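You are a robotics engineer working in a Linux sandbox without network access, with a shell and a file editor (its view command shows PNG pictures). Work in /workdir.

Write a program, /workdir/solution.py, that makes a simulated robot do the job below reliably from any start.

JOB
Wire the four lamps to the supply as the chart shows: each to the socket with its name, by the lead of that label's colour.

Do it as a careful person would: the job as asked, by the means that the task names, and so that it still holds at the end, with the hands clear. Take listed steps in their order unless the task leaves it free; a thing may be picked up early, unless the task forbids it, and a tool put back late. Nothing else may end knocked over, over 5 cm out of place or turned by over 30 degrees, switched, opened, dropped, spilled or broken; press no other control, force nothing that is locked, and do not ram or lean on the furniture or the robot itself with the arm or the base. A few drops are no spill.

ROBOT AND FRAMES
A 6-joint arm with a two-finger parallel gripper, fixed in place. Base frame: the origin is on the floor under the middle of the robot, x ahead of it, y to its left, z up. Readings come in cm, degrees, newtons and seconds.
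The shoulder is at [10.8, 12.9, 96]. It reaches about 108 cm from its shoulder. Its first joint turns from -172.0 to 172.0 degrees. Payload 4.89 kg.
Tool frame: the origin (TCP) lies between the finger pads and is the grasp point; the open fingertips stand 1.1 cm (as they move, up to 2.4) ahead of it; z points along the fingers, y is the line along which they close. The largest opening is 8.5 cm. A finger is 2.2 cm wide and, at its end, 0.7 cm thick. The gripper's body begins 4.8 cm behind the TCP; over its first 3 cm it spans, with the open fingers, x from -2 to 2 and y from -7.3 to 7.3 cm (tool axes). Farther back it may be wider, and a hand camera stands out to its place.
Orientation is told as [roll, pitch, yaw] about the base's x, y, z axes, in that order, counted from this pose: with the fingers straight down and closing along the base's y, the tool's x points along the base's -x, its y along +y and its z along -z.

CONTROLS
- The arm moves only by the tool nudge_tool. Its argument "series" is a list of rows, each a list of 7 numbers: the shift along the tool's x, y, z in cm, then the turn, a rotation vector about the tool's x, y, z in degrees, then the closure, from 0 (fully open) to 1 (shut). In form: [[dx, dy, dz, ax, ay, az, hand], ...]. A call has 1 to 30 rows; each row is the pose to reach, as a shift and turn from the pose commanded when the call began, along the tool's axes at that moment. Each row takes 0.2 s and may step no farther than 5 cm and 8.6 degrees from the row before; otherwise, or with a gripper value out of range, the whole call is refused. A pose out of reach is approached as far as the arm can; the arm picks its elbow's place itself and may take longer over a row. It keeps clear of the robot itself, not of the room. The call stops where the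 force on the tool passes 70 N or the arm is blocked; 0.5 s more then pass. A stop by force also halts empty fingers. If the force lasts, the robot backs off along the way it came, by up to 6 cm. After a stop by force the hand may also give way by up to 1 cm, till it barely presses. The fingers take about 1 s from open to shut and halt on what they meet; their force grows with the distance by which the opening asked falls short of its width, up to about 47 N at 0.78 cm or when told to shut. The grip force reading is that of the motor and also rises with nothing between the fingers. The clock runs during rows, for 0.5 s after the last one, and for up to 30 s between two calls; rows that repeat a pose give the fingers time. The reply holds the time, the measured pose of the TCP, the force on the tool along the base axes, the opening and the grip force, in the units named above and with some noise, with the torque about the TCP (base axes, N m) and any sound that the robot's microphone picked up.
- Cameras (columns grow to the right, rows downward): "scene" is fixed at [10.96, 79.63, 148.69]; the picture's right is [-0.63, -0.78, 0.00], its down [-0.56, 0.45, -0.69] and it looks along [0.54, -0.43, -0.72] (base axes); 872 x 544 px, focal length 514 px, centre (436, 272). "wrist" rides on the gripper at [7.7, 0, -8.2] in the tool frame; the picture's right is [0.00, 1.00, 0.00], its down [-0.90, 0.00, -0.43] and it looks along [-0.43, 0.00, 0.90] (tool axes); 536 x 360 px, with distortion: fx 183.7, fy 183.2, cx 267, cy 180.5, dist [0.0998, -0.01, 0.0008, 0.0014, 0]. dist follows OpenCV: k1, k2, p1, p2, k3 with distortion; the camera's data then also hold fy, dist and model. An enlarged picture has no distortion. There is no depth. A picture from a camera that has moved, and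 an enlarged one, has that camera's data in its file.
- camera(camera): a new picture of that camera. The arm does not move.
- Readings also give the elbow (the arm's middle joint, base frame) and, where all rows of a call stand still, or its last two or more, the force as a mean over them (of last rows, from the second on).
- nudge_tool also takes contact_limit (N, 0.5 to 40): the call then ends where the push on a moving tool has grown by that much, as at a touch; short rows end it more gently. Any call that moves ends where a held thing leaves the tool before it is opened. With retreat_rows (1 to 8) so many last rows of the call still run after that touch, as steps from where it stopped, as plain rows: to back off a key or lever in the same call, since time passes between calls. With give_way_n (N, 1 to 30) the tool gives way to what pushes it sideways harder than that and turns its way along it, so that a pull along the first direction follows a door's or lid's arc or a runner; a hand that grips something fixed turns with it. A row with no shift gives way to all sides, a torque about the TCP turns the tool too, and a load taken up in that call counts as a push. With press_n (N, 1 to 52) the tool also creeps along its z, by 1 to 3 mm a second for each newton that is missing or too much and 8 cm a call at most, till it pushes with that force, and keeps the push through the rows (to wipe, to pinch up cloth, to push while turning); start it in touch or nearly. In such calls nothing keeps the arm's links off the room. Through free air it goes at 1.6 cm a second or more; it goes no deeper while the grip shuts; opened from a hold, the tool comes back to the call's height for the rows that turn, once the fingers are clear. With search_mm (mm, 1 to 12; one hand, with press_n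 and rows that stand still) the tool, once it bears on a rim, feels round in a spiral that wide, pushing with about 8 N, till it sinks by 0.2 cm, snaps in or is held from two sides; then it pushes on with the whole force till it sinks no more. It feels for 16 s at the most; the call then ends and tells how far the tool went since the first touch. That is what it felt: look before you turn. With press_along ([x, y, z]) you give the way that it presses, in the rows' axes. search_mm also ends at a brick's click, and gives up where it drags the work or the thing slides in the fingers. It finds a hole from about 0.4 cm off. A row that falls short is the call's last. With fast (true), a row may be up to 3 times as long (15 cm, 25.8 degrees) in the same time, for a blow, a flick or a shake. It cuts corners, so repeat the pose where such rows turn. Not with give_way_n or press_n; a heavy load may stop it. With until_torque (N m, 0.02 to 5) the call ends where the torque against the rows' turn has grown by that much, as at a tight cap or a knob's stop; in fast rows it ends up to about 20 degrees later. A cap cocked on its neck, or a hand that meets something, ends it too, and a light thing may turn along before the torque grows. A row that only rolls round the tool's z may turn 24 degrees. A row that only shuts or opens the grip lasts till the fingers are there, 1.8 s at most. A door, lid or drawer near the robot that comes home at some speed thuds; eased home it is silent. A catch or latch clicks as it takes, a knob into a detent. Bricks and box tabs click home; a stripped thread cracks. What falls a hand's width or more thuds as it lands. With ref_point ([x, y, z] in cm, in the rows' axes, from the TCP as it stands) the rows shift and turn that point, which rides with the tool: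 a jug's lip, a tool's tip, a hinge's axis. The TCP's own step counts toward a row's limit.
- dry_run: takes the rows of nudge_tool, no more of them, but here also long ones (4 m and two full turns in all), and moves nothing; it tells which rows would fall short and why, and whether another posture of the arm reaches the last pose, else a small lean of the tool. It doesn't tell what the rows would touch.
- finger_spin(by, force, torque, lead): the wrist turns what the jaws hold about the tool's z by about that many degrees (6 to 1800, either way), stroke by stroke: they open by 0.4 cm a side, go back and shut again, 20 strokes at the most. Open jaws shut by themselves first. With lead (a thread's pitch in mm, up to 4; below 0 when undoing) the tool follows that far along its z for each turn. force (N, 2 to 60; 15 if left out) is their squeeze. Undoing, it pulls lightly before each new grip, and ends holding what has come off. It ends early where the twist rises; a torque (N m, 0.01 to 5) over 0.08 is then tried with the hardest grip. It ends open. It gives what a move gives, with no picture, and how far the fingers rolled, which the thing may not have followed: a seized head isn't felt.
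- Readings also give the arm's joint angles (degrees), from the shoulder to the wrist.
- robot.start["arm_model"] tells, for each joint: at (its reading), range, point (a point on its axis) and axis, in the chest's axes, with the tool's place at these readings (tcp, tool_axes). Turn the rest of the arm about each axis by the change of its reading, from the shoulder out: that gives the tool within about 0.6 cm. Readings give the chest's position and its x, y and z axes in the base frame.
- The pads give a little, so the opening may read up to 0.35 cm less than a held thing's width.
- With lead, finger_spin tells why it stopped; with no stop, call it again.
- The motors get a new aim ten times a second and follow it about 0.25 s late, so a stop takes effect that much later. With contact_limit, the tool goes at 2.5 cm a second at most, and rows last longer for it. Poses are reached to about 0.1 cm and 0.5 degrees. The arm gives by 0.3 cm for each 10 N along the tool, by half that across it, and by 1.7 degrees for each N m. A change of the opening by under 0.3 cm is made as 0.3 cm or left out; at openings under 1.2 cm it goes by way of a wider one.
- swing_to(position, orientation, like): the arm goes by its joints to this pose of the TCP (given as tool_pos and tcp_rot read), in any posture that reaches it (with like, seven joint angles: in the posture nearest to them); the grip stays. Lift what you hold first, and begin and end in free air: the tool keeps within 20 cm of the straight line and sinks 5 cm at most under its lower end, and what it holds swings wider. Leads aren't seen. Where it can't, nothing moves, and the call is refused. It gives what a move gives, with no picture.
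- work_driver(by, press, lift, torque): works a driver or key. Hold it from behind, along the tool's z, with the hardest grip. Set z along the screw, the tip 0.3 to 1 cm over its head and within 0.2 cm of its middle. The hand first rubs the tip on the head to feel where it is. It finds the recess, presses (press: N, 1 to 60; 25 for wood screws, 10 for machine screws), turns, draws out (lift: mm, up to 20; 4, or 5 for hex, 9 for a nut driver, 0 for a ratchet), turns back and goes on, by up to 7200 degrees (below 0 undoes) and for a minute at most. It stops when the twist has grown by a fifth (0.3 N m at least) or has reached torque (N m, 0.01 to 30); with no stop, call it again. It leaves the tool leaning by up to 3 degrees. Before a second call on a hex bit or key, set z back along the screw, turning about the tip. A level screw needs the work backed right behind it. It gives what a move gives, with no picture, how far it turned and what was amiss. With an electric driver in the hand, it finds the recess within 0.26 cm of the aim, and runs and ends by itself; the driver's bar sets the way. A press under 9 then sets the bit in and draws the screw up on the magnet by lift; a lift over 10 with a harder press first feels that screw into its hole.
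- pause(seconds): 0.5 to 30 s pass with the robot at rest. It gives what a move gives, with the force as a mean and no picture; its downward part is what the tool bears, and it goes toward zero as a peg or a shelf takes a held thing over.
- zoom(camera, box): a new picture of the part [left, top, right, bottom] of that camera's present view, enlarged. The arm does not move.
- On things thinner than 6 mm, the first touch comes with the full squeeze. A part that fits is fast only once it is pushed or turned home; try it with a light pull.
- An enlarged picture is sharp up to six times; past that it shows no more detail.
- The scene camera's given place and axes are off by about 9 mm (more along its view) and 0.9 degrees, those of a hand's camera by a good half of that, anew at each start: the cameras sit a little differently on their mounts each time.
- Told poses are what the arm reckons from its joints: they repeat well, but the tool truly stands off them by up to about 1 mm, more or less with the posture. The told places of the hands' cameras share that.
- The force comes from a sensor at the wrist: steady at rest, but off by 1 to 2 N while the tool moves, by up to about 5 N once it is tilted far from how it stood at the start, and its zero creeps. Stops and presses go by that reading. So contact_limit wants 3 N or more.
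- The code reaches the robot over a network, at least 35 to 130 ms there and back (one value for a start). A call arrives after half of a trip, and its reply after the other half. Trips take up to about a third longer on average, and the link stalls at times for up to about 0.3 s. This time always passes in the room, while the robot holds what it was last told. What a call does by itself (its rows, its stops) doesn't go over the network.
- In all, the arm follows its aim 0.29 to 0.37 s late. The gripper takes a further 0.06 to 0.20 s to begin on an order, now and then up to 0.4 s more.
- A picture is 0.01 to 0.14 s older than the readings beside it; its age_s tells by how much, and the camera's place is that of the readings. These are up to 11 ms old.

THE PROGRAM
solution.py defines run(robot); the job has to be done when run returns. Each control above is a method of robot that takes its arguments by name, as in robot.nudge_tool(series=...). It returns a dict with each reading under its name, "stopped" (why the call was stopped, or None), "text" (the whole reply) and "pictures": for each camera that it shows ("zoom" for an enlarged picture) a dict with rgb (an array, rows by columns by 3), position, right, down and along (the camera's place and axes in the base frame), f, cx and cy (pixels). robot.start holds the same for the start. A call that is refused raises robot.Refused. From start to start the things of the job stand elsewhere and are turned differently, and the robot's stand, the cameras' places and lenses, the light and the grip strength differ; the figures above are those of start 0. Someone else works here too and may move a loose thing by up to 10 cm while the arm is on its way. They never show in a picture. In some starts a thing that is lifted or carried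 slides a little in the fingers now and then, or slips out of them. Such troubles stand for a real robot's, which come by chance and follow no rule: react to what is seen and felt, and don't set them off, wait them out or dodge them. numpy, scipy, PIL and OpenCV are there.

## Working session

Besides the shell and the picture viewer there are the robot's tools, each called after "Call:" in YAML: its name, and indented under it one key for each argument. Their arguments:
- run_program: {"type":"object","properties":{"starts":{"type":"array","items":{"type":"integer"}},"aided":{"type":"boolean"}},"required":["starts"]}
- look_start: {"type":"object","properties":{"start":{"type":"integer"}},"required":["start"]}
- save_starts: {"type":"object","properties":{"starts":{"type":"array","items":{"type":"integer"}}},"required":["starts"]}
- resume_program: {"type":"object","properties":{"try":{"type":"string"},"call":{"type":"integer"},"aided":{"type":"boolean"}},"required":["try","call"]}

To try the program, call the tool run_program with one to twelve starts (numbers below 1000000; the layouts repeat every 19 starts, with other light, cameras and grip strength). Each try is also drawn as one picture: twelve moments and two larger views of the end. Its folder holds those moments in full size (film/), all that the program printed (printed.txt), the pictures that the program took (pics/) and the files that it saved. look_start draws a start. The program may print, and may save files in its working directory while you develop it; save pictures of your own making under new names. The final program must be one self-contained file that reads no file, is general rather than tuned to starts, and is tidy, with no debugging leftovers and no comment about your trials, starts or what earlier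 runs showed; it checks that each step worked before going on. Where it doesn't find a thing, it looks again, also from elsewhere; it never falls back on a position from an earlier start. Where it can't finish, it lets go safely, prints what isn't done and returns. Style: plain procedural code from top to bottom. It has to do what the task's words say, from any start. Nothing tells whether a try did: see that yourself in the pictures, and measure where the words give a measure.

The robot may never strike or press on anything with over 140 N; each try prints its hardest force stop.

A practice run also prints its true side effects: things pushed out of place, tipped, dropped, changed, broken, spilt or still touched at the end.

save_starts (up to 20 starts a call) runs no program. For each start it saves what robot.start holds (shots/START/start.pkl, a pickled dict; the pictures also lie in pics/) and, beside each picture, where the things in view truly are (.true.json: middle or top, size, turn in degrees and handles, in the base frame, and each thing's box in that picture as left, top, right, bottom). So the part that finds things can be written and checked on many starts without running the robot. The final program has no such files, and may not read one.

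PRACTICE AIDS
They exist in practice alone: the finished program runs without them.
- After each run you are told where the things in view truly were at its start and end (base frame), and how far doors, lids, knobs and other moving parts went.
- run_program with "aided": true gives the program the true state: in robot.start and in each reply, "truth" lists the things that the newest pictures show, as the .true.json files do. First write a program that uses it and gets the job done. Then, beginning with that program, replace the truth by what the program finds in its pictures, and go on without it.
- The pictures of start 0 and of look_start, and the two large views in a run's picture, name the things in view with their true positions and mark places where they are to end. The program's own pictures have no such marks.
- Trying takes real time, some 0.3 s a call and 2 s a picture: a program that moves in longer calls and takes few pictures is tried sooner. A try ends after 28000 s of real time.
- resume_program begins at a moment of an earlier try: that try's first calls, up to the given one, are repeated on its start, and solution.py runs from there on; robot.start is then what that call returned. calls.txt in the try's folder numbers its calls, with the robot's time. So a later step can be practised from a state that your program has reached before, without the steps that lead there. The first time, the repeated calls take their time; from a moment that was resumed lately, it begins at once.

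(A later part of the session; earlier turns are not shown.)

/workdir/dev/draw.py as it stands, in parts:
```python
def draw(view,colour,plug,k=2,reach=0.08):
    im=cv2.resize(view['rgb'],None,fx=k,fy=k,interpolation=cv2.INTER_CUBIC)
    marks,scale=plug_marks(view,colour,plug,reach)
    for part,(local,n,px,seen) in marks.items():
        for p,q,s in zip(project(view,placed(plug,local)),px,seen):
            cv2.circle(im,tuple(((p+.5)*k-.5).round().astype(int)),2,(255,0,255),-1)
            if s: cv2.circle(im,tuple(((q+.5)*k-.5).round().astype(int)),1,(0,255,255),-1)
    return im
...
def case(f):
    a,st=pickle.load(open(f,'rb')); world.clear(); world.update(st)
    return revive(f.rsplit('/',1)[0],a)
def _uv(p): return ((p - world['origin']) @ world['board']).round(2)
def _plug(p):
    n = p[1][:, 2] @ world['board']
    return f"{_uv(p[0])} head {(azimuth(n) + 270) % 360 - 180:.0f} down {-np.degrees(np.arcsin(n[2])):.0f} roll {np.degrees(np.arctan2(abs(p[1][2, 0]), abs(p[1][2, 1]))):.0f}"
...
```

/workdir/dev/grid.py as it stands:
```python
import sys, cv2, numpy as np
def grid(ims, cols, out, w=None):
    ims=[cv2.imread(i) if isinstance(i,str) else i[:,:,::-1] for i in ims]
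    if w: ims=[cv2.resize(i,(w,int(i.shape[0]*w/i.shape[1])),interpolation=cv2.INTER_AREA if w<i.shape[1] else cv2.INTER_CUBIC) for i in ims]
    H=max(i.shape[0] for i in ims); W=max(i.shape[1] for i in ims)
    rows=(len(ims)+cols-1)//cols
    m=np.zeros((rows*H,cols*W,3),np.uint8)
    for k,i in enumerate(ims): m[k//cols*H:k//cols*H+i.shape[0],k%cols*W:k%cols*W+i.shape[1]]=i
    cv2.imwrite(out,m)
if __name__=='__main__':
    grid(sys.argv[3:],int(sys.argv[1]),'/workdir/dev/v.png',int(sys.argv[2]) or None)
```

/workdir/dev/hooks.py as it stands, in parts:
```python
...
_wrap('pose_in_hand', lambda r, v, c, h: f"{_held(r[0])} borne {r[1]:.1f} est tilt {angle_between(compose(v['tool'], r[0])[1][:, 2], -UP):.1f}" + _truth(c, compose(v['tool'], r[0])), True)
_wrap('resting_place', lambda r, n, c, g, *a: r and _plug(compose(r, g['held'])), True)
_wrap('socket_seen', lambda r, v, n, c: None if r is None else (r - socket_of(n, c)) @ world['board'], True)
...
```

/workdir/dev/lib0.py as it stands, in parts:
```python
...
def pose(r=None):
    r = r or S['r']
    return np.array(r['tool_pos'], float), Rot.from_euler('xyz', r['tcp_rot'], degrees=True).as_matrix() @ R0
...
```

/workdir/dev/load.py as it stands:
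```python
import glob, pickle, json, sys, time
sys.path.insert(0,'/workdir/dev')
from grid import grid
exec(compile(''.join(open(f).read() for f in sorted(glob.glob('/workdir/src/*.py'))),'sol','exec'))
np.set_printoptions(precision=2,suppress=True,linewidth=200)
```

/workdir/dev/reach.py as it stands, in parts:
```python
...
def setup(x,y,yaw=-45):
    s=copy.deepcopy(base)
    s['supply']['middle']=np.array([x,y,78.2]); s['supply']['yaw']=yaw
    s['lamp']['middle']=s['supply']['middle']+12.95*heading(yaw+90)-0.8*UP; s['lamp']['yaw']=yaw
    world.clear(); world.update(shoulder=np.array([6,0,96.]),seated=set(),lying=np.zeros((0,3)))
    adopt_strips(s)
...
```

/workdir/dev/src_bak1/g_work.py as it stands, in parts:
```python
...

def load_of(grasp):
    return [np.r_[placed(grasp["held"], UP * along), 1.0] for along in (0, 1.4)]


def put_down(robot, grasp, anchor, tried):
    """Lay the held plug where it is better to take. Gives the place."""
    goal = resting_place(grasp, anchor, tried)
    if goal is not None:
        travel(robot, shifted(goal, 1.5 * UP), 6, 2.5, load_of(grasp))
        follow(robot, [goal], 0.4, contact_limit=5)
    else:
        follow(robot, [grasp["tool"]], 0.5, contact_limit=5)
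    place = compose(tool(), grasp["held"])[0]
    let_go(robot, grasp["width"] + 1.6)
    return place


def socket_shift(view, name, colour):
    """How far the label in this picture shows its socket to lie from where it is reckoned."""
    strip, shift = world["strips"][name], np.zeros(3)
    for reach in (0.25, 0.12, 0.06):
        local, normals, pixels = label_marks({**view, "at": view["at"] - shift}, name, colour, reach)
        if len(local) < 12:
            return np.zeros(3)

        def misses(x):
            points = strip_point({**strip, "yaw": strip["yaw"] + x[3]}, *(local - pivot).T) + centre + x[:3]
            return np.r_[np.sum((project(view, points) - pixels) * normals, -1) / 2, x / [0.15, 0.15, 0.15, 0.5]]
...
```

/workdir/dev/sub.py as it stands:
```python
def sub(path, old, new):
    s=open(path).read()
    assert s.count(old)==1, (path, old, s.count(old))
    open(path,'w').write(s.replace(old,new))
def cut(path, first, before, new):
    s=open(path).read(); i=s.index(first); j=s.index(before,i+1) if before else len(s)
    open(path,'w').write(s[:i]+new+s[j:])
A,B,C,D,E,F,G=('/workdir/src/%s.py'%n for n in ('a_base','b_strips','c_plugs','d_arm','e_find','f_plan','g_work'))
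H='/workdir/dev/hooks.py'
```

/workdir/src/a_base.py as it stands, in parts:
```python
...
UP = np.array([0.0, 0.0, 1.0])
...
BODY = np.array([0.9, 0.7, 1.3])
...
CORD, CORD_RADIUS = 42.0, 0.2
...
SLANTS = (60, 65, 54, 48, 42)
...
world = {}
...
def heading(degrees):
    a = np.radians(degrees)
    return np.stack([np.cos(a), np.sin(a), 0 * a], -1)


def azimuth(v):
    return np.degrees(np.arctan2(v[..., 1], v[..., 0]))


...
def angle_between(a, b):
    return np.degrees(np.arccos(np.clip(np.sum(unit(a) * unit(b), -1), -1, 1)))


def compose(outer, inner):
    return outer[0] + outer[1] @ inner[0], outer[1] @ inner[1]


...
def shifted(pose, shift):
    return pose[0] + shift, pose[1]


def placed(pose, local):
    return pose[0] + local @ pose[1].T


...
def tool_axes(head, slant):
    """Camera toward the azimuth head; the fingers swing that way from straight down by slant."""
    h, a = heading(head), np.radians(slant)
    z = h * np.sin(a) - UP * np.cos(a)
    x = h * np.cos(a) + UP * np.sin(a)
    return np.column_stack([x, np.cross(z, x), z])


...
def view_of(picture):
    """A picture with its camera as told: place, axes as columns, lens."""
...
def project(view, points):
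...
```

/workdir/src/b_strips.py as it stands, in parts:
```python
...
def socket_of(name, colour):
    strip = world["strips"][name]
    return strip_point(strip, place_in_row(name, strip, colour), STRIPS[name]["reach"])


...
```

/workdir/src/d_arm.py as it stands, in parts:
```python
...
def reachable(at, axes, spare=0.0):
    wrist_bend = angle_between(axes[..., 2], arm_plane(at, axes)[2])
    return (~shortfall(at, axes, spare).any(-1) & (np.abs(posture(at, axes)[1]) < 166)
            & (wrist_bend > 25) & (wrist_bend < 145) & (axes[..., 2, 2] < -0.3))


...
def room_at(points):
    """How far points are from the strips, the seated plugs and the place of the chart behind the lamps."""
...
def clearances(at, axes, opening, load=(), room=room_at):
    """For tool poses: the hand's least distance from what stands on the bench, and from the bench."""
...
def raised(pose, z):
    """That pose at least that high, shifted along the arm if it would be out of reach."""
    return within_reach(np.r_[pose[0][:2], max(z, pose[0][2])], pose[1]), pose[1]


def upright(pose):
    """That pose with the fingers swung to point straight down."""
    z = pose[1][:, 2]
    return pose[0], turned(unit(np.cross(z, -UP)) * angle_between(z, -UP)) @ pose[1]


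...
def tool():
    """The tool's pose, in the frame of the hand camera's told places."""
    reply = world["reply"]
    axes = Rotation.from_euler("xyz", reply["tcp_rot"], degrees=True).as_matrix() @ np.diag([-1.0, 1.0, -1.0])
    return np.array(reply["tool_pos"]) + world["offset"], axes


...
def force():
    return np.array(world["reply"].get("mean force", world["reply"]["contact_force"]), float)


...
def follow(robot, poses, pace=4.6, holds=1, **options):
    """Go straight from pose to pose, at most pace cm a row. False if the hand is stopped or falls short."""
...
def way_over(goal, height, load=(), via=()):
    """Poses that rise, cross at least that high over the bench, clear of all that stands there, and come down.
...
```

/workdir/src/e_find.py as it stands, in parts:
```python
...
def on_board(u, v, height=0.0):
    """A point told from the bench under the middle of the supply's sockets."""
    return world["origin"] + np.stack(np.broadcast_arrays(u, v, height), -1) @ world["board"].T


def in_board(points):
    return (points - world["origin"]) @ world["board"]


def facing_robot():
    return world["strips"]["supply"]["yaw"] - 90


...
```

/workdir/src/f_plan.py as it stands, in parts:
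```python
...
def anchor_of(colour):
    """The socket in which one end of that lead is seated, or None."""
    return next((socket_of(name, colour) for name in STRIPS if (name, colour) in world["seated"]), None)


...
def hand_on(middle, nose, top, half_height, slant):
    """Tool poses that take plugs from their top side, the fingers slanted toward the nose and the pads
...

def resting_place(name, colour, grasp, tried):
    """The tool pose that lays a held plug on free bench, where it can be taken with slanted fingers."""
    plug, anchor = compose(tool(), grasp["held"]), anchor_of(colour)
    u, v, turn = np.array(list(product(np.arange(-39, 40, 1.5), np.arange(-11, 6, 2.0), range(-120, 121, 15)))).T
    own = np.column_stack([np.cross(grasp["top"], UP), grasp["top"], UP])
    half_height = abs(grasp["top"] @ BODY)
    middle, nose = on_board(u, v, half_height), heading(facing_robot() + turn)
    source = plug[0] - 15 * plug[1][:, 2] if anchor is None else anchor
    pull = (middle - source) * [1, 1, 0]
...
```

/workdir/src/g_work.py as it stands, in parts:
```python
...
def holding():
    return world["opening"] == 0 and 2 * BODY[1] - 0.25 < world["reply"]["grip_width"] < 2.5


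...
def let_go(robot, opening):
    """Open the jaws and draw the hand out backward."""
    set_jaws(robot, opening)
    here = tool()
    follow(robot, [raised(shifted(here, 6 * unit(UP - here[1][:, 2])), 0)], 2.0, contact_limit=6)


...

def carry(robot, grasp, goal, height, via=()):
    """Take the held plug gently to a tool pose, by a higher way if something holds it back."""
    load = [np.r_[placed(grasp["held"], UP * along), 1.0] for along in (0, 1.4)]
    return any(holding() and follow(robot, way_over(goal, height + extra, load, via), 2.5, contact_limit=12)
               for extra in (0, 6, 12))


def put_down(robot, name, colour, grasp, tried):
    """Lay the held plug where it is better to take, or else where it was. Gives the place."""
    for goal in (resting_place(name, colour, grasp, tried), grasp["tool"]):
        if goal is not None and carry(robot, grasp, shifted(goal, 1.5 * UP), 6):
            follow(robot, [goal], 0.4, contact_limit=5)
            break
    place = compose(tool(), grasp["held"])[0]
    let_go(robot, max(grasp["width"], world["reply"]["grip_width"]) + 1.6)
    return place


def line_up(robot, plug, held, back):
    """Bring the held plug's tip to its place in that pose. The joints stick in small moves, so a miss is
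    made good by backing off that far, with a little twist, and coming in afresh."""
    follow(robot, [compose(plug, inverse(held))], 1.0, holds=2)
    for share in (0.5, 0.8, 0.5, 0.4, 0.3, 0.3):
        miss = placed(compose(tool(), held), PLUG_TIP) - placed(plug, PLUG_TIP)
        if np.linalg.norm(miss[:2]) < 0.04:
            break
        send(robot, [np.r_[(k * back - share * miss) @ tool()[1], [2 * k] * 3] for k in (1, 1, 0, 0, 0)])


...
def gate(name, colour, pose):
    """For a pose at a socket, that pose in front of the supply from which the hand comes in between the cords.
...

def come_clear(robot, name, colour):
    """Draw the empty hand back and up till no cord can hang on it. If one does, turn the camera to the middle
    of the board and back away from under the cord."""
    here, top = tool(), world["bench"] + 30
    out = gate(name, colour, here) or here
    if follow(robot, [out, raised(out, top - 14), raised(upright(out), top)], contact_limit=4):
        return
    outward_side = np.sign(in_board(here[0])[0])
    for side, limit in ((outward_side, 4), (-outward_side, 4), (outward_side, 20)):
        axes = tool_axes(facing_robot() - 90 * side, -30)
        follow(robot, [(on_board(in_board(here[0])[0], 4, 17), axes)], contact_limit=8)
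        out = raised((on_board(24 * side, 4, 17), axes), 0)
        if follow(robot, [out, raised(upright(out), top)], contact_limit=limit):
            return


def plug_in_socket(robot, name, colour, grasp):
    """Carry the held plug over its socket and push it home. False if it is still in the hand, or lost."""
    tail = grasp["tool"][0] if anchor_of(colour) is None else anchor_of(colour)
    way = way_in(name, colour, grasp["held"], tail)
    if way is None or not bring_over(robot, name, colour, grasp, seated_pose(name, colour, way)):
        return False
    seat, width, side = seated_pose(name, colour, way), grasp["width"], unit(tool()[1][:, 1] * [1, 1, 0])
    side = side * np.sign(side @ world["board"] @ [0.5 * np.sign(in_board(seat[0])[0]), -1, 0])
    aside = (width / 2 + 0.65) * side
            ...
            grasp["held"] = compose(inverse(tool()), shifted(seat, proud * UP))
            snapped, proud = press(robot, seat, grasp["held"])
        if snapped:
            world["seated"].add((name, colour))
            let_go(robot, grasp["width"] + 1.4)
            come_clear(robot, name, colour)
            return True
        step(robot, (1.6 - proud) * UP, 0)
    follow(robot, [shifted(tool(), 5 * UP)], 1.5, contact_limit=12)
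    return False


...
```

```bash
cd /workdir && cut -c1-330 runs/022_start9/printed.txt | head -60
```

```text
[   3 1063.2] red [{'name': 'red plug', 'centre': [47.7, 46.4, 79.6], 'size': [1.8, 1.4, 4.6], 'yaw': -45.0, 'tilt': 3, 'foot_top_z': [77.2, 81.9]}, {'name': 'red plug', 'centre': [65.7, 46.0, 78.7], 'size': [1.8, 1.4, 4.6], 'yaw': -45.0, 'tilt': 3, 'foot_top_z': [76.4, 81.1]}]
[   5 1066.1]       step [0. 0. 0.] at [-9.06 -1.26  7.08] F [ 1.15  1.47 -0.32] 1.84
[   6 1067.4]       step [0.   0.   0.12] at [-9.05 -1.25  7.08] F [ 0.75  1.41 -2.97] 1.84
[   7 1068.6]       step [0.   0.   0.12] at [-9.05 -1.24  7.09] F [ 0.51  0.55 -6.56] 1.84
[   8 1069.9]       step [0.   0.   0.12] at [-9.05 -1.23  7.1 ] F [  0.68  -0.55 -12.57] 1.79
[   9 1071.2]       step [0.   0.   0.12] at [-9.03 -1.21  7.1 ] F [  0.84  -1.18 -15.96] 1.79
[  10 1072.5]       step [0.   0.   0.12] at [-9.03 -1.21  7.13] F [  0.89  -1.18 -18.08] 1.79
[  11 1072.5]   ! nudge_tool None pop F [1.4, 0.3, 0.8] w 1.79 at [-8.94 -1.2   8.01]
[  11 1073.8]       step [0.   0.   0.12] at [-9.03 -1.1   7.99] F [  0.05  -1.16 -10.42] 1.79
[  12 1075.0]       step [0.   0.   0.12] at [-9.09 -1.24  7.94] F [ 0.18  1.35 -0.01] 1.79
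[  13 1076.3]       step [0.   0.   0.12] at [-9.09 -1.23  8.05] F [ 0.13  1.83 -0.81] 1.79
[  14 1076.3] red [{'name': 'red plug', 'centre': [47.7, 46.4, 80.6], 'size': [1.8, 1.4, 4.6], 'yaw': -45.0, 'tilt': 3, 'foot_top_z': [78.2, 82.9]}, {'name': 'red plug', 'centre': [65.7, 46.0, 78.7], 'size': [1.8, 1.4, 4.6], 'yaw': -45.0, 'tilt': 3, 'foot_top_z': [76.4, 81.1]}]
Traceback (most recent call last):
  File "solution.py", line 1524, in run
    let_go(robot, 3.4); follow(robot, [gate('supply', colour, tool())])
    ~~~~~~^^^^^^^^^^^^
  File "solution.py", line 1432, in let_go
    robot.zoom(camera='scene', box=_box(robot))
                                   ~~~~^^^^^^^
  File "solution.py", line 1434, in _box
    c = project(view_of(robot.start['pictures']['scene']), on_board(0, 4, 10)); c = np.clip(c, [200, 125], [671, 418])
                        ~~~~~~~~~~~~~~~~~~~~~~~^^^^^^^^^
KeyError: 'scene'
```

```bash
cd /workdir && for s in 0 2 8; do echo "== $s"; grep -v "press -> True" /tmp/l$s.txt | sed 's/choose_grasp -> //; s/held \[[^]]*\]//; s/gap 0.30//; s/connect -> =======/=/' | cut -c1-120; done
```

```text
== 0
[  22   32.0] fit False cost 0.0 w 1.8 open 3.4  a 10.0 yaw -0.0  
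[  28   42.3] resting_place -> [-25.5   -5.     0.71] head 0 down 0 roll 0 
[  37   63.5] fit True cost 0.0 w 1.8 open 3.4  a 60.0 yaw 0.0  
[  67  128.5] = lamp red True (7.1s)
[  76  136.6] fit False cost 0.0 w 1.8 open 3.4  a 10.0 yaw 0.0  
[  82  147.9] resting_place -> [25.5  -5.    0.73] head 15 down -0 roll 0 (1.0s)
[  93  169.8] fit True cost 2.6 w 1.4 open 3.0  a 60.0 yaw 0.0  
[ 122  233.7] = lamp green True (7.7s)
[ 131  241.8] fit True cost 2.6 w 1.8 open 3.4  a 54.0 yaw 0.0  
[ 159  305.3] = supply red True (4.3s)
[ 168  314.1] fit True cost 0.0 w 1.8 open 3.4  a 60.0 yaw 0.0  
[ 197  375.9] = supply green True (3.7s)
[ 212  393.9] fit False cost 1.6 w 1.8 open 3.4  a 10.0 yaw 0.0  
[ 218  404.9] resting_place -> [22.5 -9.   0.7] head -30 down -0 roll 0 (1.5s)
[ 229  431.5] fit True cost 0.0 w 1.8 open 3.4  a 60.0 yaw 0.0  
[ 259  499.1] = supply yellow True (12.6s)
[ 268  507.6] fit True cost 1.7 w 1.8 open 3.4  a 54.0 yaw -0.0  
[ 300  599.1] = lamp yellow True (4.7s)
[ 309  608.5] fit False cost 0.0 w 1.8 open 3.4  a 10.0 yaw -0.0  
[ 315  619.1] resting_place -> [-37.5  -5.    0.7] head -15 down 0 roll 0 (2.0s)
[ 326  639.1] fit True cost 0.0 w 1.8 open 3.4  a 60.0 yaw 0.0  
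[ 355  708.4] = supply blue True (8.5s)
[ 364  717.6] fit True cost 0.6 w 1.8 open 3.4  a 54.0 yaw -0.0  
[ 399  813.8] = lamp blue True (3.6s)
[ 408  815.5] inspect -> open [] (1.6s)
== 2
[  22   31.1] None 
[  28   38.7] fit False cost 0.0 w 1.8 open 3.4  a 10.0 yaw -0.0  
[  34   48.5] resting_place -> [-28.5   -5.     0.72] head -15 down 0 roll 0 
[  45   70.6] fit True cost 0.0 w 1.8 open 3.4  a 60.0 yaw 0.0  
[  74  137.1] = lamp red True (10.9s)
[  81  144.1] fit False cost 0.0 w 1.8 open 3.4  a 10.0 yaw -0.0  
[  87  155.1] resting_place -> [25.5 -9.   0.7] head 30 down 0 roll 0 
[  89  160.9]   ! nudge_tool row 5: LIMIT None F [-0.4, 0.0, -0.1] w 1.81 at [25.28 -8.59  2.82]
[  96  173.7] fit True cost 0.0 w 1.8 open 3.4  a 60.0 yaw 0.0  
[ 130  247.2] = lamp green True (6.7s)
[ 139  255.6] fit True cost 3.2 w 1.4 open 3.0  a 54.0 yaw -0.0  
[ 173  325.5] = supply red True (3.9s)
[ 180  334.4] fit False cost 0.0 w 1.8 open 3.4  a 10.0 yaw -0.0  
[ 186  345.5] resting_place -> [24.   -5.    0.73] head 30 down -0 roll 0 
[ 195  362.8] fit False cost 0.3 w 1.8 open 3.4  a 10.0 yaw -0.0  
[ 201  374.4] resting_place -> [22.5 -9.   0.7] head 15 down 0 roll 0 (1.0s)
[ 203  378.8]   ! nudge_tool row 5: LIMIT None F [0.0, 0.1, -0.2] w 1.81 at [22.33 -8.53  3.02]
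[ 210  391.1] fit False cost 0.0 w 1.8 open 3.4  a 10.0 yaw -0.0  
[ 216  402.3] resting_place -> [19.5  -5.    0.77] head -15 down 0 roll 0 (1.0s)
[ 218  407.1]   ! nudge_tool row 4: LIMIT None F [-0.2, 0.1, 1.4] w 1.81 at [19.55 -4.53  3.63]
[ 225  419.5] fit True cost 3.1 w 1.8 open 3.4  a 42.0 yaw -0.0  
[ 254  469.5] press -> False -0.36 
[ 262  479.0] press -> False -0.49 
[ 284  509.1]   ! fell short [ 7.35 -8.29 11.8 ] for [  9.55 -11.14  30.  ] 53.4 [-4.7, 31.8, 0.0, 159.8, 232.6, 52.2, -
[ 286  527.5] = supply green True (15.3s)
[ 295  538.2] fit False cost 0.0 w 1.8 open 3.4  a 10.0 yaw -0.0  
[ 301  548.4] resting_place -> [39.  -5.   0.7] head 15 down -0 roll 0 (1.3s)
[ 312  570.7] fit True cost 0.1 w 1.8 open 3.4  a 60.0 yaw -0.0  
[ 339  637.4] = supply yellow True (6.1s)
[ 348  646.3] fit False cost 0.0 w 1.8 open 3.4  a 10.0 yaw 0.0  
[ 354  658.5] resting_place -> [28.5 -3.   0.7] head 60 down 0 roll 0 (1.3s)
[ 365  680.1] fit True cost 0.5 w 1.8 open 3.4  a 54.0 yaw -0.0  
[ 396  766.8] = lamp yellow True (6.6s)
[ 405  776.4] fit False cost 0.0 w 1.8 open 3.4  a 10.0 yaw -0.0  
[ 411  785.6] resting_place -> [-36.    -5.     0.71] head 15 down 0 roll 0 (1.9s)
[ 422  808.5] fit True cost 0.0 w 1.8 open 3.4  a 60.0 yaw -0.0  
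[ 450  874.8] = supply blue True (6.1s)
[ 459  883.9] fit True cost 0.0 w 1.8 open 3.4  a 60.0 yaw -0.0  
[ 488  955.1]   ! nudge_tool row 4: LIMIT None F [1.5, 0.2, 0.5] w 3.13 at [14.35 -3.19 11.77]
[ 490  976.5] = lamp blue True (4.8s)
[ 499  979.9] inspect -> open [] (2.1s)
== 8
[  22   29.9] fit False cost 0.0 w 1.8 open 3.4  a 10.0 yaw 0.0  
[  28   40.1] resting_place -> [-33.    -5.     0.72] head -45 down 0 roll 0 
[  39   63.4] fit True cost 0.2 w 1.8 open 3.4  a 60.0 yaw 0.0  
[  67  126.9] = lamp red True (6.6s)
[  76  135.1] fit False cost 0.0 w 1.8 open 3.4  a 10.0 yaw 0.0  
[  82  144.9] resting_place -> [22.5  -9.    0.72] head 15 down 0 roll 0 
[  93  165.2] fit True cost 1.0 w 1.8 open 3.4  a 48.0 yaw 0.0  
[ 121  219.3]   ! nudge_tool row 7: LIMIT None F [1.1, -0.7, 0.1] w 3.2 at [-3.88  8.14 28.57]
[ 123  247.0] = lamp green True (6.8s)
[ 132  257.3] fit False cost 0.0 w 1.8 open 3.4  a 10.0 yaw -0.0  
[ 138  269.2] resting_place -> [22.5  -9.    0.75] head 15 down -0 roll 0 
[ 149  305.9] fit True cost 0.0 w 1.8 open 3.4  a 60.0 yaw -0.0  
[ 178  369.2] = supply red True (6.7s)
[ 187  377.8] fit False cost 0.0 w 1.8 open 3.4  a 10.0 yaw -0.0  
[ 193  387.6] resting_place -> [22.5 -9.   0.7] head 15 down -0 roll 0 
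[ 204  408.9] fit True cost 1.3 w 1.8 open 3.4  a 48.0 yaw -0.0  
[ 236  463.4]   ! nudge_tool row 9: LIMIT None F [0.0, -0.4, 0.1] w 3.17 at [  8.95 -11.18  29.76]
[ 238  494.4] = supply green True (8.0s)
[ 247  505.1] fit True cost 0.0 w 1.8 open 3.4  a 60.0 yaw -0.0  
[ 273  557.4] press -> False 1.21 
[ 293  580.5]   ! nudge_tool row 9: LIMIT None F [-0.1, 0.1, -0.2] w 3.2 at [ -2.89 -11.03  29.94]
[ 295  614.3] = supply yellow True (5.0s)
[ 304  624.7] fit True cost 0.4 w 1.8 open 3.4  a 60.0 yaw 0.0  
[ 335  696.0]   ! nudge_tool row 4: LIMIT None F [2.4, -1.7, 0.0] w 3.17 at [-14.66  -4.04  12.13]
[ 337  718.2] = lamp yellow True (4.8s)
[ 346  728.6] fit True cost 1.7 w 1.8 open 3.4  a 54.0 yaw -0.0  
[ 374  790.6] = supply blue True (4.3s)
[ 383  799.2] fit True cost 0.5 w 1.8 open 3.4  a 54.0 yaw -0.0  
[ 413  866.9]   ! nudge_tool row 11: LIMIT None F [-0.6, 0.4, 0.1] w 3.17 at [ 16.13 -11.22  29.09]
[ 415  902.0] = lamp blue True (3.6s)
[ 424  905.4] inspect -> open [] (1.6s)
```

```bash
cd /workdir && cat > dev/rest.py <<'EOF'
import re,sys,glob,numpy as np
A={('lamp','red'):(4,12.55),('lamp','green'):(-4,12.55),('supply','yellow'):(-3,0),('supply','blue'):(3,0)}
def vec(s): return [float(x) for x in re.findall(r'-?\d+\.?\d*',s)]
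for run in sys.argv[1:]:
    L=open(f'runs/{run}/printed.txt').read().splitlines(); cur=None; laid=None; first=False
    for i,l in enumerate(L):
        m=re.search(r'connect ======= (\w+) (\w+)',l)
        if m: cur=m.groups(); laid=None; first=True
        other=cur and ({'lamp':'supply','supply':'lamp'}[cur[0]],cur[1])
        if other not in A: continue
        if 'resting_place -> [' in l: laid=vec(l.split('->')[1])[:4]
        if 'plug_in -> [' in l: f=vec(l.split('->')[1])[:6]
        if 'choose_grasp -> fit' in l and (laid or first):
            a=np.array(A[other]); d=np.array(f[:2])-a
            g=re.search(r'fit (\w+) cost (\S+).* a (\S+)',l).groups()
            s=f"{run[1:3]}/{run[9:]:2s} {cur[1]:6s} "
            s+=f"laid ({laid[0]:5.1f},{laid[1]:5.1f}) h{laid[3]:4.0f} d{np.linalg.norm(laid[:2]-a):3.0f} b{np.degrees(np.arctan2(laid[0]-a[0],a[1]-laid[1])):4.0f}" if laid else ' '*34
            print(s+f" found ({f[0]:5.1f},{f[1]:5.1f},{f[2]:.1f}) h{f[3]:4.0f} r{f[5]:3.0f} d{np.linalg.norm(d):3.0f} b{np.degrees(np.arctan2(d[0],-d[1])):4.0f}", g[2] if g[0]=='True' else '-'); laid=None; first=False
EOF
python3 dev/rest.py $(cd runs; ls -d 018* 020*) | sort -k2,2 -s
```

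```text
18/4  blue                                      found (-29.2,  0.8,0.7) h -72 r  5 d 32 b -91 54.0
18/6  blue                                      found (-30.2, -1.4,0.7) h -72 r  2 d 33 b -88 54.0
18/7  blue                                      found (-26.8,  0.1,0.8) h -65 r  3 d 30 b -90 60.0
20/0  blue                                      found (-30.1,  1.4,0.7) h -79 r  3 d 33 b -92 54.0
20/2  blue                                      found (-31.0,  1.1,0.7) h -80 r  0 d 34 b -92 60.0
20/8  blue                                      found (-26.1, -8.9,0.7) h -51 r  2 d 30 b -73 54.0
20/9  blue                                      found (-27.7, -7.7,0.8) h -57 r  1 d 32 b -76 54.0
18/0  green                                     found ( 23.0,  0.1,0.8) h  39 r  3 d 30 b  65 54.0
18/2  green                                     found ( 19.9, -4.8,0.7) h  55 r  3 d 30 b  54 42.0
18/4  green                                     found ( 18.7, -8.2,0.6) h  42 r  1 d 31 b  48 42.0
18/6  green                                     found ( 23.4, -2.7,0.8) h  45 r  0 d 31 b  61 54.0
18/7  green                                     found ( 21.2, -5.3,0.7) h  50 r  4 d 31 b  55 42.0
20/0  green                                     found ( 22.7,  0.6,1.0) h  40 r  2 d 29 b  66 60.0
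20/2  green                                     found ( 19.7, -6.2,0.7) h  51 r  3 d 30 b  52 -
20/2  green  laid ( 24.0, -5.0) h  30 d 33 b  58 found ( 23.7, -4.7,0.8) h  60 r  4 d 33 b  58 -
20/2  green  laid ( 22.5, -9.0) h  15 d 34 b  51 found ( 22.4, -8.5,1.2) h  55 r  0 d 34 b  51 -
20/2  green  laid ( 19.5, -5.0) h -15 d 29 b  53 found ( 19.2, -4.7,0.8) h  39 r  1 d 29 b  53 42.0
20/8  green                                     found ( 14.5,-10.8,0.7) h  21 r  1 d 30 b  38 -
20/8  green  laid ( 22.5, -9.0) h  15 d 34 b  51 found ( 22.1, -8.5,0.7) h  42 r  1 d 34 b  51 48.0
20/9  green                                     found ( 25.5,  5.4,0.5) h  70 r 72 d 30 b  76 -
20/9  green  laid ( 19.5, -7.0) h -15 d 31 b  50 found ( 19.3, -6.7,0.7) h  32 r  2 d 30 b  50 48.0
18/0  red                                       found (-24.4, 10.9,0.7) h -40 r  0 d 28 b -87 -
18/0  red    laid (-24.0,  5.0) h -75 d 29 b -75 found (-23.7,  5.3,0.8) h -43 r  1 d 29 b -75 42.0
18/2  red                                       found (-16.1,  6.1,1.1) h   3 r 90 d 21 b -72 -
18/2  red    laid (-22.5,  5.0) h -75 d 28 b -74 found (-22.4,  4.9,1.1) h -75 r 89 d 27 b -74 54.0
18/4  red                                       found (-20.2, -7.3,0.7) h -33 r  1 d 31 b -51 42.0
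18/4  red    laid (-22.5,  5.0) h -75 d 28 b -74 found (-22.4,  5.1,1.1) h -50 r  0 d 27 b -74 60.0
18/6  red                                       found (-17.7, 11.5,1.3) h -33 r 90 d 22 b -87 -
18/6  red    laid (-22.5,  5.0) h -75 d 28 b -74 found (-22.4,  5.1,1.1) h -58 r 88 d 27 b -74 60.0
18/7  red                                       found (-30.0,  7.1,0.8) h -65 r  3 d 34 b -81 54.0
20/0  red                                       found (-23.1, 10.1,1.0) h -39 r  0 d 27 b -85 54.0
20/2  red                                       found (-16.8,  6.4,1.3) h  -8 r 87 d 22 b -74 54.0
20/8  red                                       found (-20.1,  0.7,0.6) h -43 r  0 d 27 b -64 -
20/8  red    laid ( 22.5, -9.0) h  15 d 28 b  41 found ( 20.8, -6.3,1.1) h  28 r  0 d 25 b  42 60.0
20/9  red                                       found (-17.4, -8.1,0.7) h -43 r  5 d 30 b -46 -
20/9  red    laid (-19.5, -7.0) h  15 d 31 b -50 found (-19.5, -6.6,0.7) h -35 r  0 d 30 b -51 48.0
18/0  yellow                                    found ( 31.0,  2.8,0.8) h  83 r  2 d 34 b  95 48.0
18/0  yellow laid (-30.0,  1.0) h-120 d 27 b -92 found (-28.5,  0.5,1.1) h -68 r  1 d 26 b -91 60.0
18/4  yellow                                    found ( 28.8, -0.5,0.7) h  71 r  5 d 32 b  89 60.0
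18/6  yellow                                    found ( 30.8, -4.5,0.8) h  74 r  2 d 34 b  82 54.0
18/7  yellow                                    found ( 32.4,  0.7,0.6) h  82 r  0 d 35 b  91 48.0
20/0  yellow                                    found ( 29.8,  0.0,0.7) h  74 r  2 d 33 b  90 54.0
20/2  yellow                                    found ( 31.9,  5.8,0.6) h  91 r  3 d 35 b  99 -
20/2  yellow laid ( 28.5, -3.0) h  60 d 32 b  85 found ( 28.4, -3.0,0.8) h  59 r  2 d 32 b  85 54.0
20/8  yellow                                    found ( 26.7, -7.4,0.7) h  53 r  0 d 31 b  76 60.0
20/9  yellow                                    found ( 29.2, -5.9,0.6) h 103 r  0 d 33 b  80 54.0
20/9  yellow laid (-37.5,  3.0) h -75 d 35 b -95 found ( 16.1,  0.6,1.7) h 109 r 65 d 19 b  92 48.0
20/9  yellow laid ( 28.5, -5.0) h  60 d 32 b  81 found ( 22.6, -3.1,0.7) h  36 r 71 d 26 b  83 -
20/9  yellow laid ( 25.5, -9.0) h  30 d 30 b  72 found ( 20.1, -4.8,0.9) h  17 r  4 d 24 b  78 60.0
```

```bash
cd /workdir && cat > dev/restmap.py <<'EOF'
__name__='x'
exec(open('/workdir/dev/reach.py').read())
def best(middle,head):
    nose=heading(facing_robot()+head)
    for s in (60,54,48,42):
        place,frame=hand_on(middle+0.1*UP,nose,UP,0.7,np.array(float(s)))
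        room=min(clearances(place+r*UP,frame,3.4)[0] for r in (0.4,1.9,3.9))
        if reachable(place+3.5*UP,frame) and room>0.15: return {60:'6',54:'5',48:'4',42:'2'}[s]
    return '.'
for spot in [(41,34),(56,26),(50,50)]:
  for colour,seated,name in (('green',{('lamp','red'),('lamp','green'),('supply','red')},'lamp'),('red',{('lamp','red'),('lamp','green')},'lamp')):
    setup(*spot); world['seated']=seated; a=in_board(socket_of(name,colour))
    print(spot,colour); us=[u for u in range(-36,37,3) if abs(u)>=15]
    print('     '+' '.join(f'{u:3d}' for u in us))
    for v in range(9,-14,-3):
        row=[]
        for u in us:
            d=np.hypot(u-a[0],v-a[1]); b=np.degrees(np.arctan2(u-a[0],a[1]-v))
            row.append('   ' if d>35.5 or room_at(on_board(u,v,.7))<2.5 else ''.join(best(on_board(u,v,.7),0.8*b+np.sign(b)*o) for o in (-12,0,12)))
        print(f'{v:4d} '+' '.join(row))
EOF
python3 dev/restmap.py
```

```text
(41, 34) green
     -36 -33 -30 -27 -24 -21 -18 -15  15  18  21  24  27  30  33  36
   9 466 466 455 224 224 222                 222 224 224 455        
   6 566 566 555 444 244 224                 244 244 444 555        
   3 666 666 666 544 444 422 24. ... ... 4.. 424 444 544 655        
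   0 666 666 666 655 445 422 ...         ... 222 445 555            
  -3     666 666 666 554 422 ...         ... 222 554 655            
  -6     666 666 666 664 424 ... ... ... .24 444 654                
  -9         666 666 665 542 24. ... 244 444 544 654                
 -12             665 665 654 522 4.. 444 444 544                    
(41, 34) red
     -36 -33 -30 -27 -24 -21 -18 -15  15  18  21  24  27  30  33  36
   9         455 224 224 222                 222 224 224 455 455 455
   6         555 444 244 244                 224 244 444 555 555 555
   3         655 544 444 424 4.. ... ... 24. 422 444 544 655 655 555
   0             556 445 222 ...         ... 422 445 655 655 655 655
  -3             665 554 222 ...         ... 422 554 665 655 655    
  -6                 654 444 .24 ... ... ..2 424 664 665 665 655    
  -9                 654 544 444 244 .44 244 544 665 665 665        
 -12                     544 444 444 444 544 654 665 665            
(56, 26) green
     -36 -33 -30 -27 -24 -21 -18 -15  15  18  21  24  27  30  33  36
   9 466 466 455 224 224 222                 222 224 224 455        
   6 566 566 555 444 244 224                 244 244 444 555        
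   3 666 666 666 544 444 422 24. ... ... 4.. 424 444 544 555        
   0 666 666 666 655 445 422 ...         ... 222 445 555            
  -3     666 666 666 554 422 ...         ... 222 554 555            
  -6     666 666 666 664 424 ... ... ... .24 444 654                
  -9         666 666 665 542 24. ... 244 444 544 654                
 -12             665 665 654 522 4.. 444 444 544                    
(56, 26) red
     -36 -33 -30 -27 -24 -21 -18 -15  15  18  21  24  27  30  33  36
   9         455 224 224 222                 222 224 224 455 455 455
   6         555 444 244 244                 224 244 444 555 555 555
   3         655 544 444 424 4.. ... ... 24. 422 444 544 555 555 555
   0             556 445 222 ...         ... 422 445 655 555 555 555
  -3             665 554 222 ...         ... 422 554 655 655 555    
  -6                 654 444 .24 ... ... ..2 424 664 655 655 555    
  -9                 654 544 444 244 .44 244 544 665 655 655        
 -12                     544 444 444 444 544 654 665 655            
(50, 50) green
     -36 -33 -30 -27 -24 -21 -18 -15  15  18  21  24  27  30  33  36
   9 .66 .66 .55 .24 .24 .22                 222 224 224 455        
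   6 .66 .66 255 244 244 .24                 244 244 444 555        
   3 266 266 266 244 244 222 24. ... ... 4.. 424 444 544 655        
   0 466 466 466 455 445 422 ...         ... 222 445 555            
  -3     566 566 566 554 422 ...         ... 222 554 665            
  -6     666 666 666 664 424 ... ... ... .24 444 654                
  -9         666 666 665 542 24. ... 244 444 544 654                
 -12             665 665 654 522 4.. 444 444 544                    
(50, 50) red
     -36 -33 -30 -27 -24 -21 -18 -15  15  18  21  24  27  30  33  36
   9         .55 .24 .24 .22                 222 224 224 255 255 255
   6         255 244 244 244                 224 244 444 455 455 455
   3         455 444 444 424 4.. ... ... 24. 422 444 544 565 555 555
   0             556 445 222 ...         ... 422 445 555 665 665 655
  -3             665 554 222 ...         ... 422 554 666 665 665    
  -6                 654 444 .24 ... ... ..2 424 664 666 666 665    
  -9                 654 544 444 244 .44 244 544 665 666 666        
 -12                     544 444 444 444 544 654 665 666            
```

```bash
cd /workdir && ls runs/020_start9/pics | grep png | awk -F_ '{print $1}' | tr '\n' ' ' | cut -c1-200; echo; python3 - <<'EOF'
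import json,glob
fs=sorted(glob.glob('runs/020_start9/pics/*_zoom.json'))
calls=[l.split() for l in open('runs/020_start9/calls.txt')]
z=[int(c[0]) for c in calls if c[-1]=='zoom']
print(len(fs),len(z))
for f,c in zip(fs,z):
    if 315<=c<=352 or c in (443,442,441): print(c,f)
EOF
```

```text
000 000 001 003 005 008 010 013 015 018 019 021 023 026 028 038 040 043 045 048 050 054 058 064 078 083 084 086 088 091 093 096 104 107 109 111 114 116 119 123 127 144 147 148 150 153 155 157 159 167 

176 176
316 runs/020_start9/pics/356_zoom.json
319 runs/020_start9/pics/360_zoom.json
320 runs/020_start9/pics/361_zoom.json
322 runs/020_start9/pics/363_zoom.json
324 runs/020_start9/pics/365_zoom.json
326 runs/020_start9/pics/367_zoom.json
328 runs/020_start9/pics/369_zoom.json
330 runs/020_start9/pics/371_zoom.json
333 runs/020_start9/pics/374_zoom.json
337 runs/020_start9/pics/379_zoom.json
347 runs/020_start9/pics/390_zoom.json
349 runs/020_start9/pics/392_zoom.json
351 runs/020_start9/pics/394_zoom.json
443 runs/020_start9/pics/490_zoom.json
```

```bash
cd /workdir && P=runs/020_start9/pics; python3 dev/grid.py 3 640 $P/356_zoom.png $P/379_zoom.png $P/390_zoom.png $P/490_zoom.png runs/020_start9/film/$(ls runs/020_start9/film | tail -3 | head -1) $P/392_zoom.png
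```

```text
(no output)
```

View /workdir/dev/v.png

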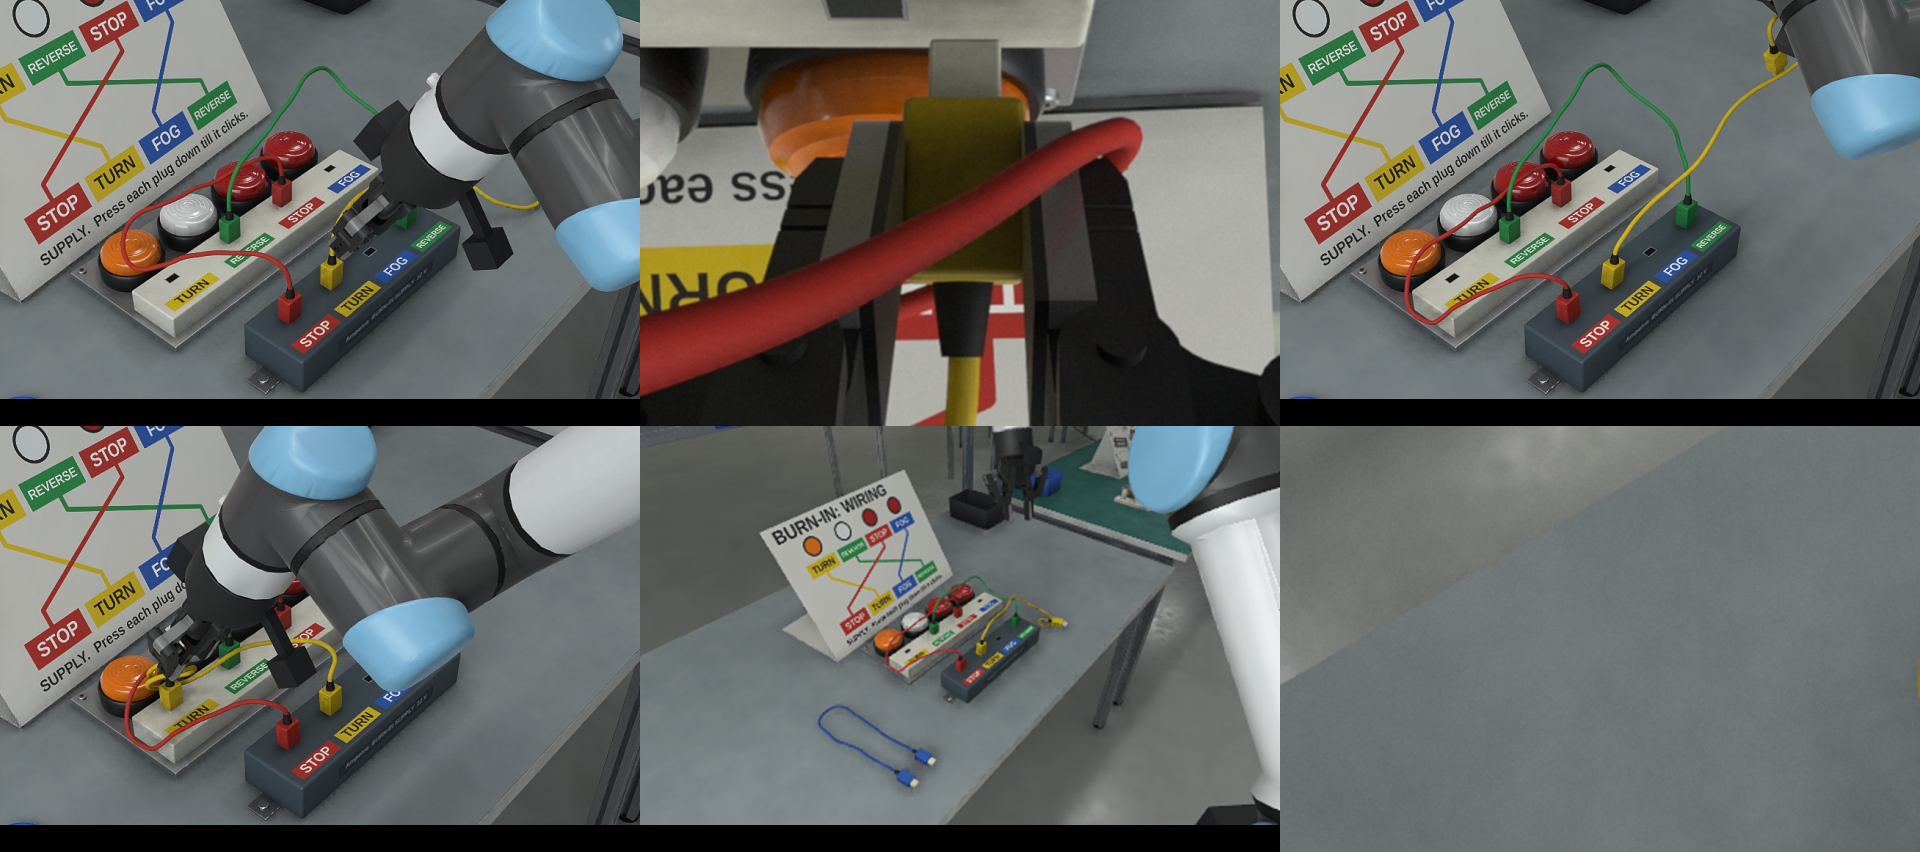

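```bash
cd /workdir && python3 - <<'EOF'
exec(open('/workdir/dev/sub.py').read())
cut(F,'def resting_place(',None,'''def awkwardness(middle, nose, half_height):
    """For plugs lying so: 0 if there is room to take them with the best slant, more the less slant there is room for."""
    cost = np.full(len(middle), 6.0)
    for slant, penalty in ((SLANTS[3], 3), (SLANTS[2], 1), (SLANTS[0], 0)):
        at, axes = hand_on(middle + 0.45 * UP, nose, UP, half_height, np.full(len(middle), slant))
        room, height = clearances(at, axes, 3.4)
        cost[reachable(at + 3.5 * UP, axes, 1.0) & (room > 0.3) & (height > -0.5)] = penalty
    return cost


def resting_place(colour, grasp, tried, farthest):
    """The tool pose that lays a held plug on free bench, where it can be taken with slanted fingers, or None.
    A seated cord keeps the plug within farthest of its socket and springs it round to point nearly away from it."""
    plug, anchor = compose(tool(), grasp["held"]), anchor_of(colour)
    u, v, turn = np.array(list(product(np.arange(-39, 40, 1.5), np.arange(-11, 6, 2.0), range(-120, 121, 15)))).T
    half_height = abs(grasp["top"] @ BODY)
    middle, nose = on_board(u, v, half_height), heading(facing_robot() + turn)
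    cost = np.linalg.norm(middle - plug[0], axis=1) / 12 + np.maximum(-9 - v, 0) / 4
    if anchor is None:
        cost += angle_between(nose, (middle - plug[0] + 15 * plug[1][:, 2]) * [1, 1, 0]) / 25
        settled, lying = middle - 1.2 * nose, turn
    else:
        pull = (middle - anchor) * [1, 1, 0]
        distance, bearing = np.linalg.norm(pull, axis=1), (azimuth(pull) - facing_robot() + 180) % 360 - 180
        cost += np.abs(0.6 * bearing - turn) / 12 + np.maximum(27 - distance, 0) / 4 + 99 * (distance > farthest)
        settled, lying = middle, 0.8 * bearing
    for place in tried:
        cost += 1.5 * (np.linalg.norm(middle - place, axis=1) < 3)
    if len(world["lying"]):
        cost += np.maximum(4 - cKDTree(world["lying"]).query(middle)[0], 0)
    own = np.column_stack([np.cross(grasp["top"], UP), grasp["top"], UP])
    axes = np.stack([np.cross(UP, nose), np.broadcast_to(UP, nose.shape), nose], -1) @ own.T @ grasp["held"][1].T
    at = middle - axes @ grasp["held"][0]
    good = np.flatnonzero(reachable(at + 3 * UP, axes) & (room_at(middle) > 3.5) & (cost < 50))
    good = good[np.argsort(cost[good])[:1200]]
    room, height = clearances(at[good], axes[good], 3.4)
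    good = good[(room > 1.0) & (height > -1.0)]
    if not len(good):
        return None
    for off in (-12, 0, 12):
        cost[good] += 0.5 * awkwardness(settled[good], heading(facing_robot() + lying[good] + off), half_height)
    best = good[np.argmin(cost[good])]
    return at[best] + UP * max(0.1 - clearances(at[best], axes[best], 2.0)[1], 0), axes[best]
''')
cut(G,'def carry(','def line_up(','''def load_of(grasp):
    """The held plug as balls in the tool frame."""
    return [np.r_[placed(grasp["held"], UP * along), 1.0] for along in (0, 1.4)]


def carry(robot, grasp, goal, height, via=()):
    """Take the held plug gently to a tool pose, by a higher way if something holds it back."""
    return any(holding() and follow(robot, way_over(goal, height + extra, load_of(grasp), via), 2.5, contact_limit=12)
               for extra in (0, 6, 12))


def put_down(robot, colour, grasp, tried):
    """Lay the held plug where it is better to take; nearer to its other end if the cord holds it back,
    and at the worst right under the hand. Gives the place."""
    for share in (0.84, 0.72, 0.6):
        goal = resting_place(colour, grasp, tried, share * CORD) or grasp["tool"]
        if carry(robot, grasp, shifted(goal, 1.5 * UP), 6):
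            break
    else:
        goal = shifted(tool(), -UP * clearances(*tool(), 2.0, load_of(grasp))[1])
    follow(robot, [goal], 0.4, contact_limit=5)
    place = compose(tool(), grasp["held"])[0]
    let_go(robot, max(grasp["width"], world["reply"]["grip_width"]) + 1.6)
    return place


''')
sub(G,'put_down(robot, name, colour, grasp, tried)','put_down(robot, colour, grasp, tried)')
cut(G,'def come_clear(','def plug_in_socket(','''def edge_along(robot, poses, limit):
    """Go from pose to pose. False if on one leg something twice holds the hand back by that force."""
    return all(any(follow(robot, [pose], contact_limit=limit) for _ in range(2)) for pose in poses)


def come_clear(robot, name, colour):
    """Draw the empty hand back and up till no cord can hang on it. If one does, turn the camera to the middle
    of the board and back away from under the cord."""
    here, top = tool(), world["bench"] + 30
    out = gate(name, colour, here) or raised(here, top - 20)
    if edge_along(robot, [out, raised(out, top - 14), raised(upright(out), top)], 4):
        return
    outward_side = np.sign(in_board(here[0])[0])
    for side, limit in ((outward_side, 4), (-outward_side, 4), (outward_side, 10)):
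        axes = tool_axes(facing_robot() - 90 * side, -30)
        follow(robot, [(on_board(in_board(here[0])[0], 4, 17), axes)], contact_limit=8)
        out = raised((on_board(24 * side, 4, 17), axes), 0)
        if edge_along(robot, [out, raised(upright(out), top)], limit):
            return


def back_out(robot, name, colour):
    """Take the held plug away from its socket by the way it came."""
    above = raised(tool(), world["bench"] + (11 if name == "supply" else 14))
    way_back = gate(name, colour, above) or raised(above, world["bench"] + 22)
    follow(robot, [above, raised(way_back, 0)], 2.0, contact_limit=10)


''')
sub(G,'''    follow(robot, [shifted(tool(), 5 * UP)], 1.5, contact_limit=12)
''','''    back_out(robot, name, colour)
''')
sub(H,"lambda r, n, c, g, *a: r and _plug(compose(r, g['held']))","lambda r, c, g, *a: r and _plug(compose(r, g['held']))")
sub(H,'''    c = project(view_of(robot.start['pictures']['scene']), on_board(0, 4, 10));''','''    if 'scene' not in robot.start['pictures']: return [200., 100., 700., 412.]
    c = project(view_of(robot.start['pictures']['scene']), on_board(0, 4, 10));''')
EOF
cat > dev/t.py <<'EOF'
exec(open('/workdir/dev/load.py').read()); exec(open('dev/draw.py').read())
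import re
for f in sorted(glob.glob('runs/020*/d*_resting_place.pkl')):
    name,colour,grasp,tried=case(f); t=time.time()
    r=resting_place(colour,grasp,tried,0.84*CORD); t=time.time()-t
    n=int(f.split('/d')[1][:4]); old=[l for l in open(f.rsplit('/',1)[0]+'/printed.txt') if 'resting_place ->' in l and int(l[1:5])==n][0].split('->')[1][:38]
    print(f[9:22],name,colour,'A' if anchor_of(colour) is not None else ' ','from',_uv(tool()[0])[:2].round(0),'old',old.strip(),'| new',r and _plug(compose(r,grasp['held']))[:32],f'{t:.1f}s')
EOF
python3 dev/t.py
```

```text
start0/d0028_ lamp red   from [-23.  14.] old [-25.5   -5.     0.71] head 0 down 0 | new [-25.5   -5.     0.71] head 0 do 0.9s
start0/d0082_ lamp green   from [18.  5.] old [25.5  -5.    0.73] head 15 down -0 r | new [25.5  -5.    0.73] head 15 down 1.1s
start0/d0218_ supply yellow   from [41.  7.] old [22.5 -9.   0.7] head -30 down -0 rol | new [22.5 -9.   0.7] head -30 down - 2.1s
start0/d0315_ supply blue   from [-35.   3.] old [-37.5  -5.    0.7] head -15 down 0 r | new [-37.5  -5.    0.7] head -15 dow 3.8s
start2/d0034_ lamp red   from [-22.   9.] old [-28.5   -5.     0.72] head -15 down | new [-28.5   -5.     0.72] head -15  1.8s
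start2/d0087_ lamp green   from [17. -6.] old [25.5 -9.   0.7] head 30 down 0 roll | new [25.5 -9.   0.7] head 30 down 0  1.6s
start2/d0186_ supply green A from [19. -6.] old [24.   -5.    0.73] head 30 down -0 r | new [25.5  -5.    0.73] head 30 down 2.6s
start2/d0201_ supply green A from [23. -4.] old [22.5 -9.   0.7] head 15 down 0 roll | new [28.5  1.   0.7] head 45 down 0  3.1s
start2/d0216_ supply green A from [21. -8.] old [19.5  -5.    0.77] head -15 down 0 r | new [28.5   1.    0.77] head 45 down 2.2s
start2/d0301_ supply yellow   from [40.  9.] old [39.  -5.   0.7] head 15 down -0 roll | new [39.  -5.   0.7] head 15 down -0 2.4s
start2/d0354_ lamp yellow A from [31.  6.] old [28.5 -3.   0.7] head 60 down 0 roll | new [30.   1.   0.7] head 60 down 0  2.4s
start2/d0411_ supply blue   from [-39.  11.] old [-36.    -5.     0.71] head 15 down 0 | new [-36.    -5.     0.71] head 15 d 2.7s
start8/d0028_ lamp red   from [-17.   3.] old [-33.    -5.     0.72] head -45 down | new [-33.    -5.     0.72] head -45  0.8s
start8/d0082_ lamp green   from [ 12. -12.] old [22.5  -9.    0.72] head 15 down 0 ro | new [22.5  -9.    0.72] head 15 down 1.0s
start8/d0138_ supply red A from [-20.   1.] old [22.5  -9.    0.75] head 15 down -0 r | new [-25.5   -5.     0.75] head -30  1.3s
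start8/d0193_ supply green A from [ 14. -10.] old [22.5 -9.   0.7] head 15 down -0 roll | new [22.5 -9.   0.7] head 30 down -0 1.6s
start9/d0026_ lamp red   from [-15. -11.] old [-37.5   -5.     0.71] head -75 down | new [-37.5   -5.     0.71] head -75  0.8s
start9/d0080_ lamp green   from [21.  9.] old [21.   -9.    0.75] head 0 down -0 ro | new [21.   -9.    0.75] head 0 down  1.2s
start9/d0136_ supply red A from [-17.  -8.] old [-19.5  -7.    0.7] head 15 down -0 r | new [-21.   -9.    0.7] head -30 dow 1.4s
start9/d0202_ supply green A from [25.  5.] old [19.5 -7.   0.7] head -15 down 0 roll | new [21.  -9.   0.7] head 30 down 0  1.6s
start9/d0338_ lamp yellow A from [-14.  11.] old [-37.5   3.    0.7] head -75 down 0 r | new [-37.5   3.    0.7] head -60 dow 1.5s
start9/d0373_ lamp yellow A from [16.  3.] old [28.5  -5.    0.88] head 60 down 0 ro | new [25.5  -9.    0.88] head 45 down 2.3s
start9/d0390_ lamp yellow A from [22. -2.] old [25.5 -9.   0.7] head 30 down -0 roll | new [25.5 -9.   0.7] head 45 down -0 2.4s
```

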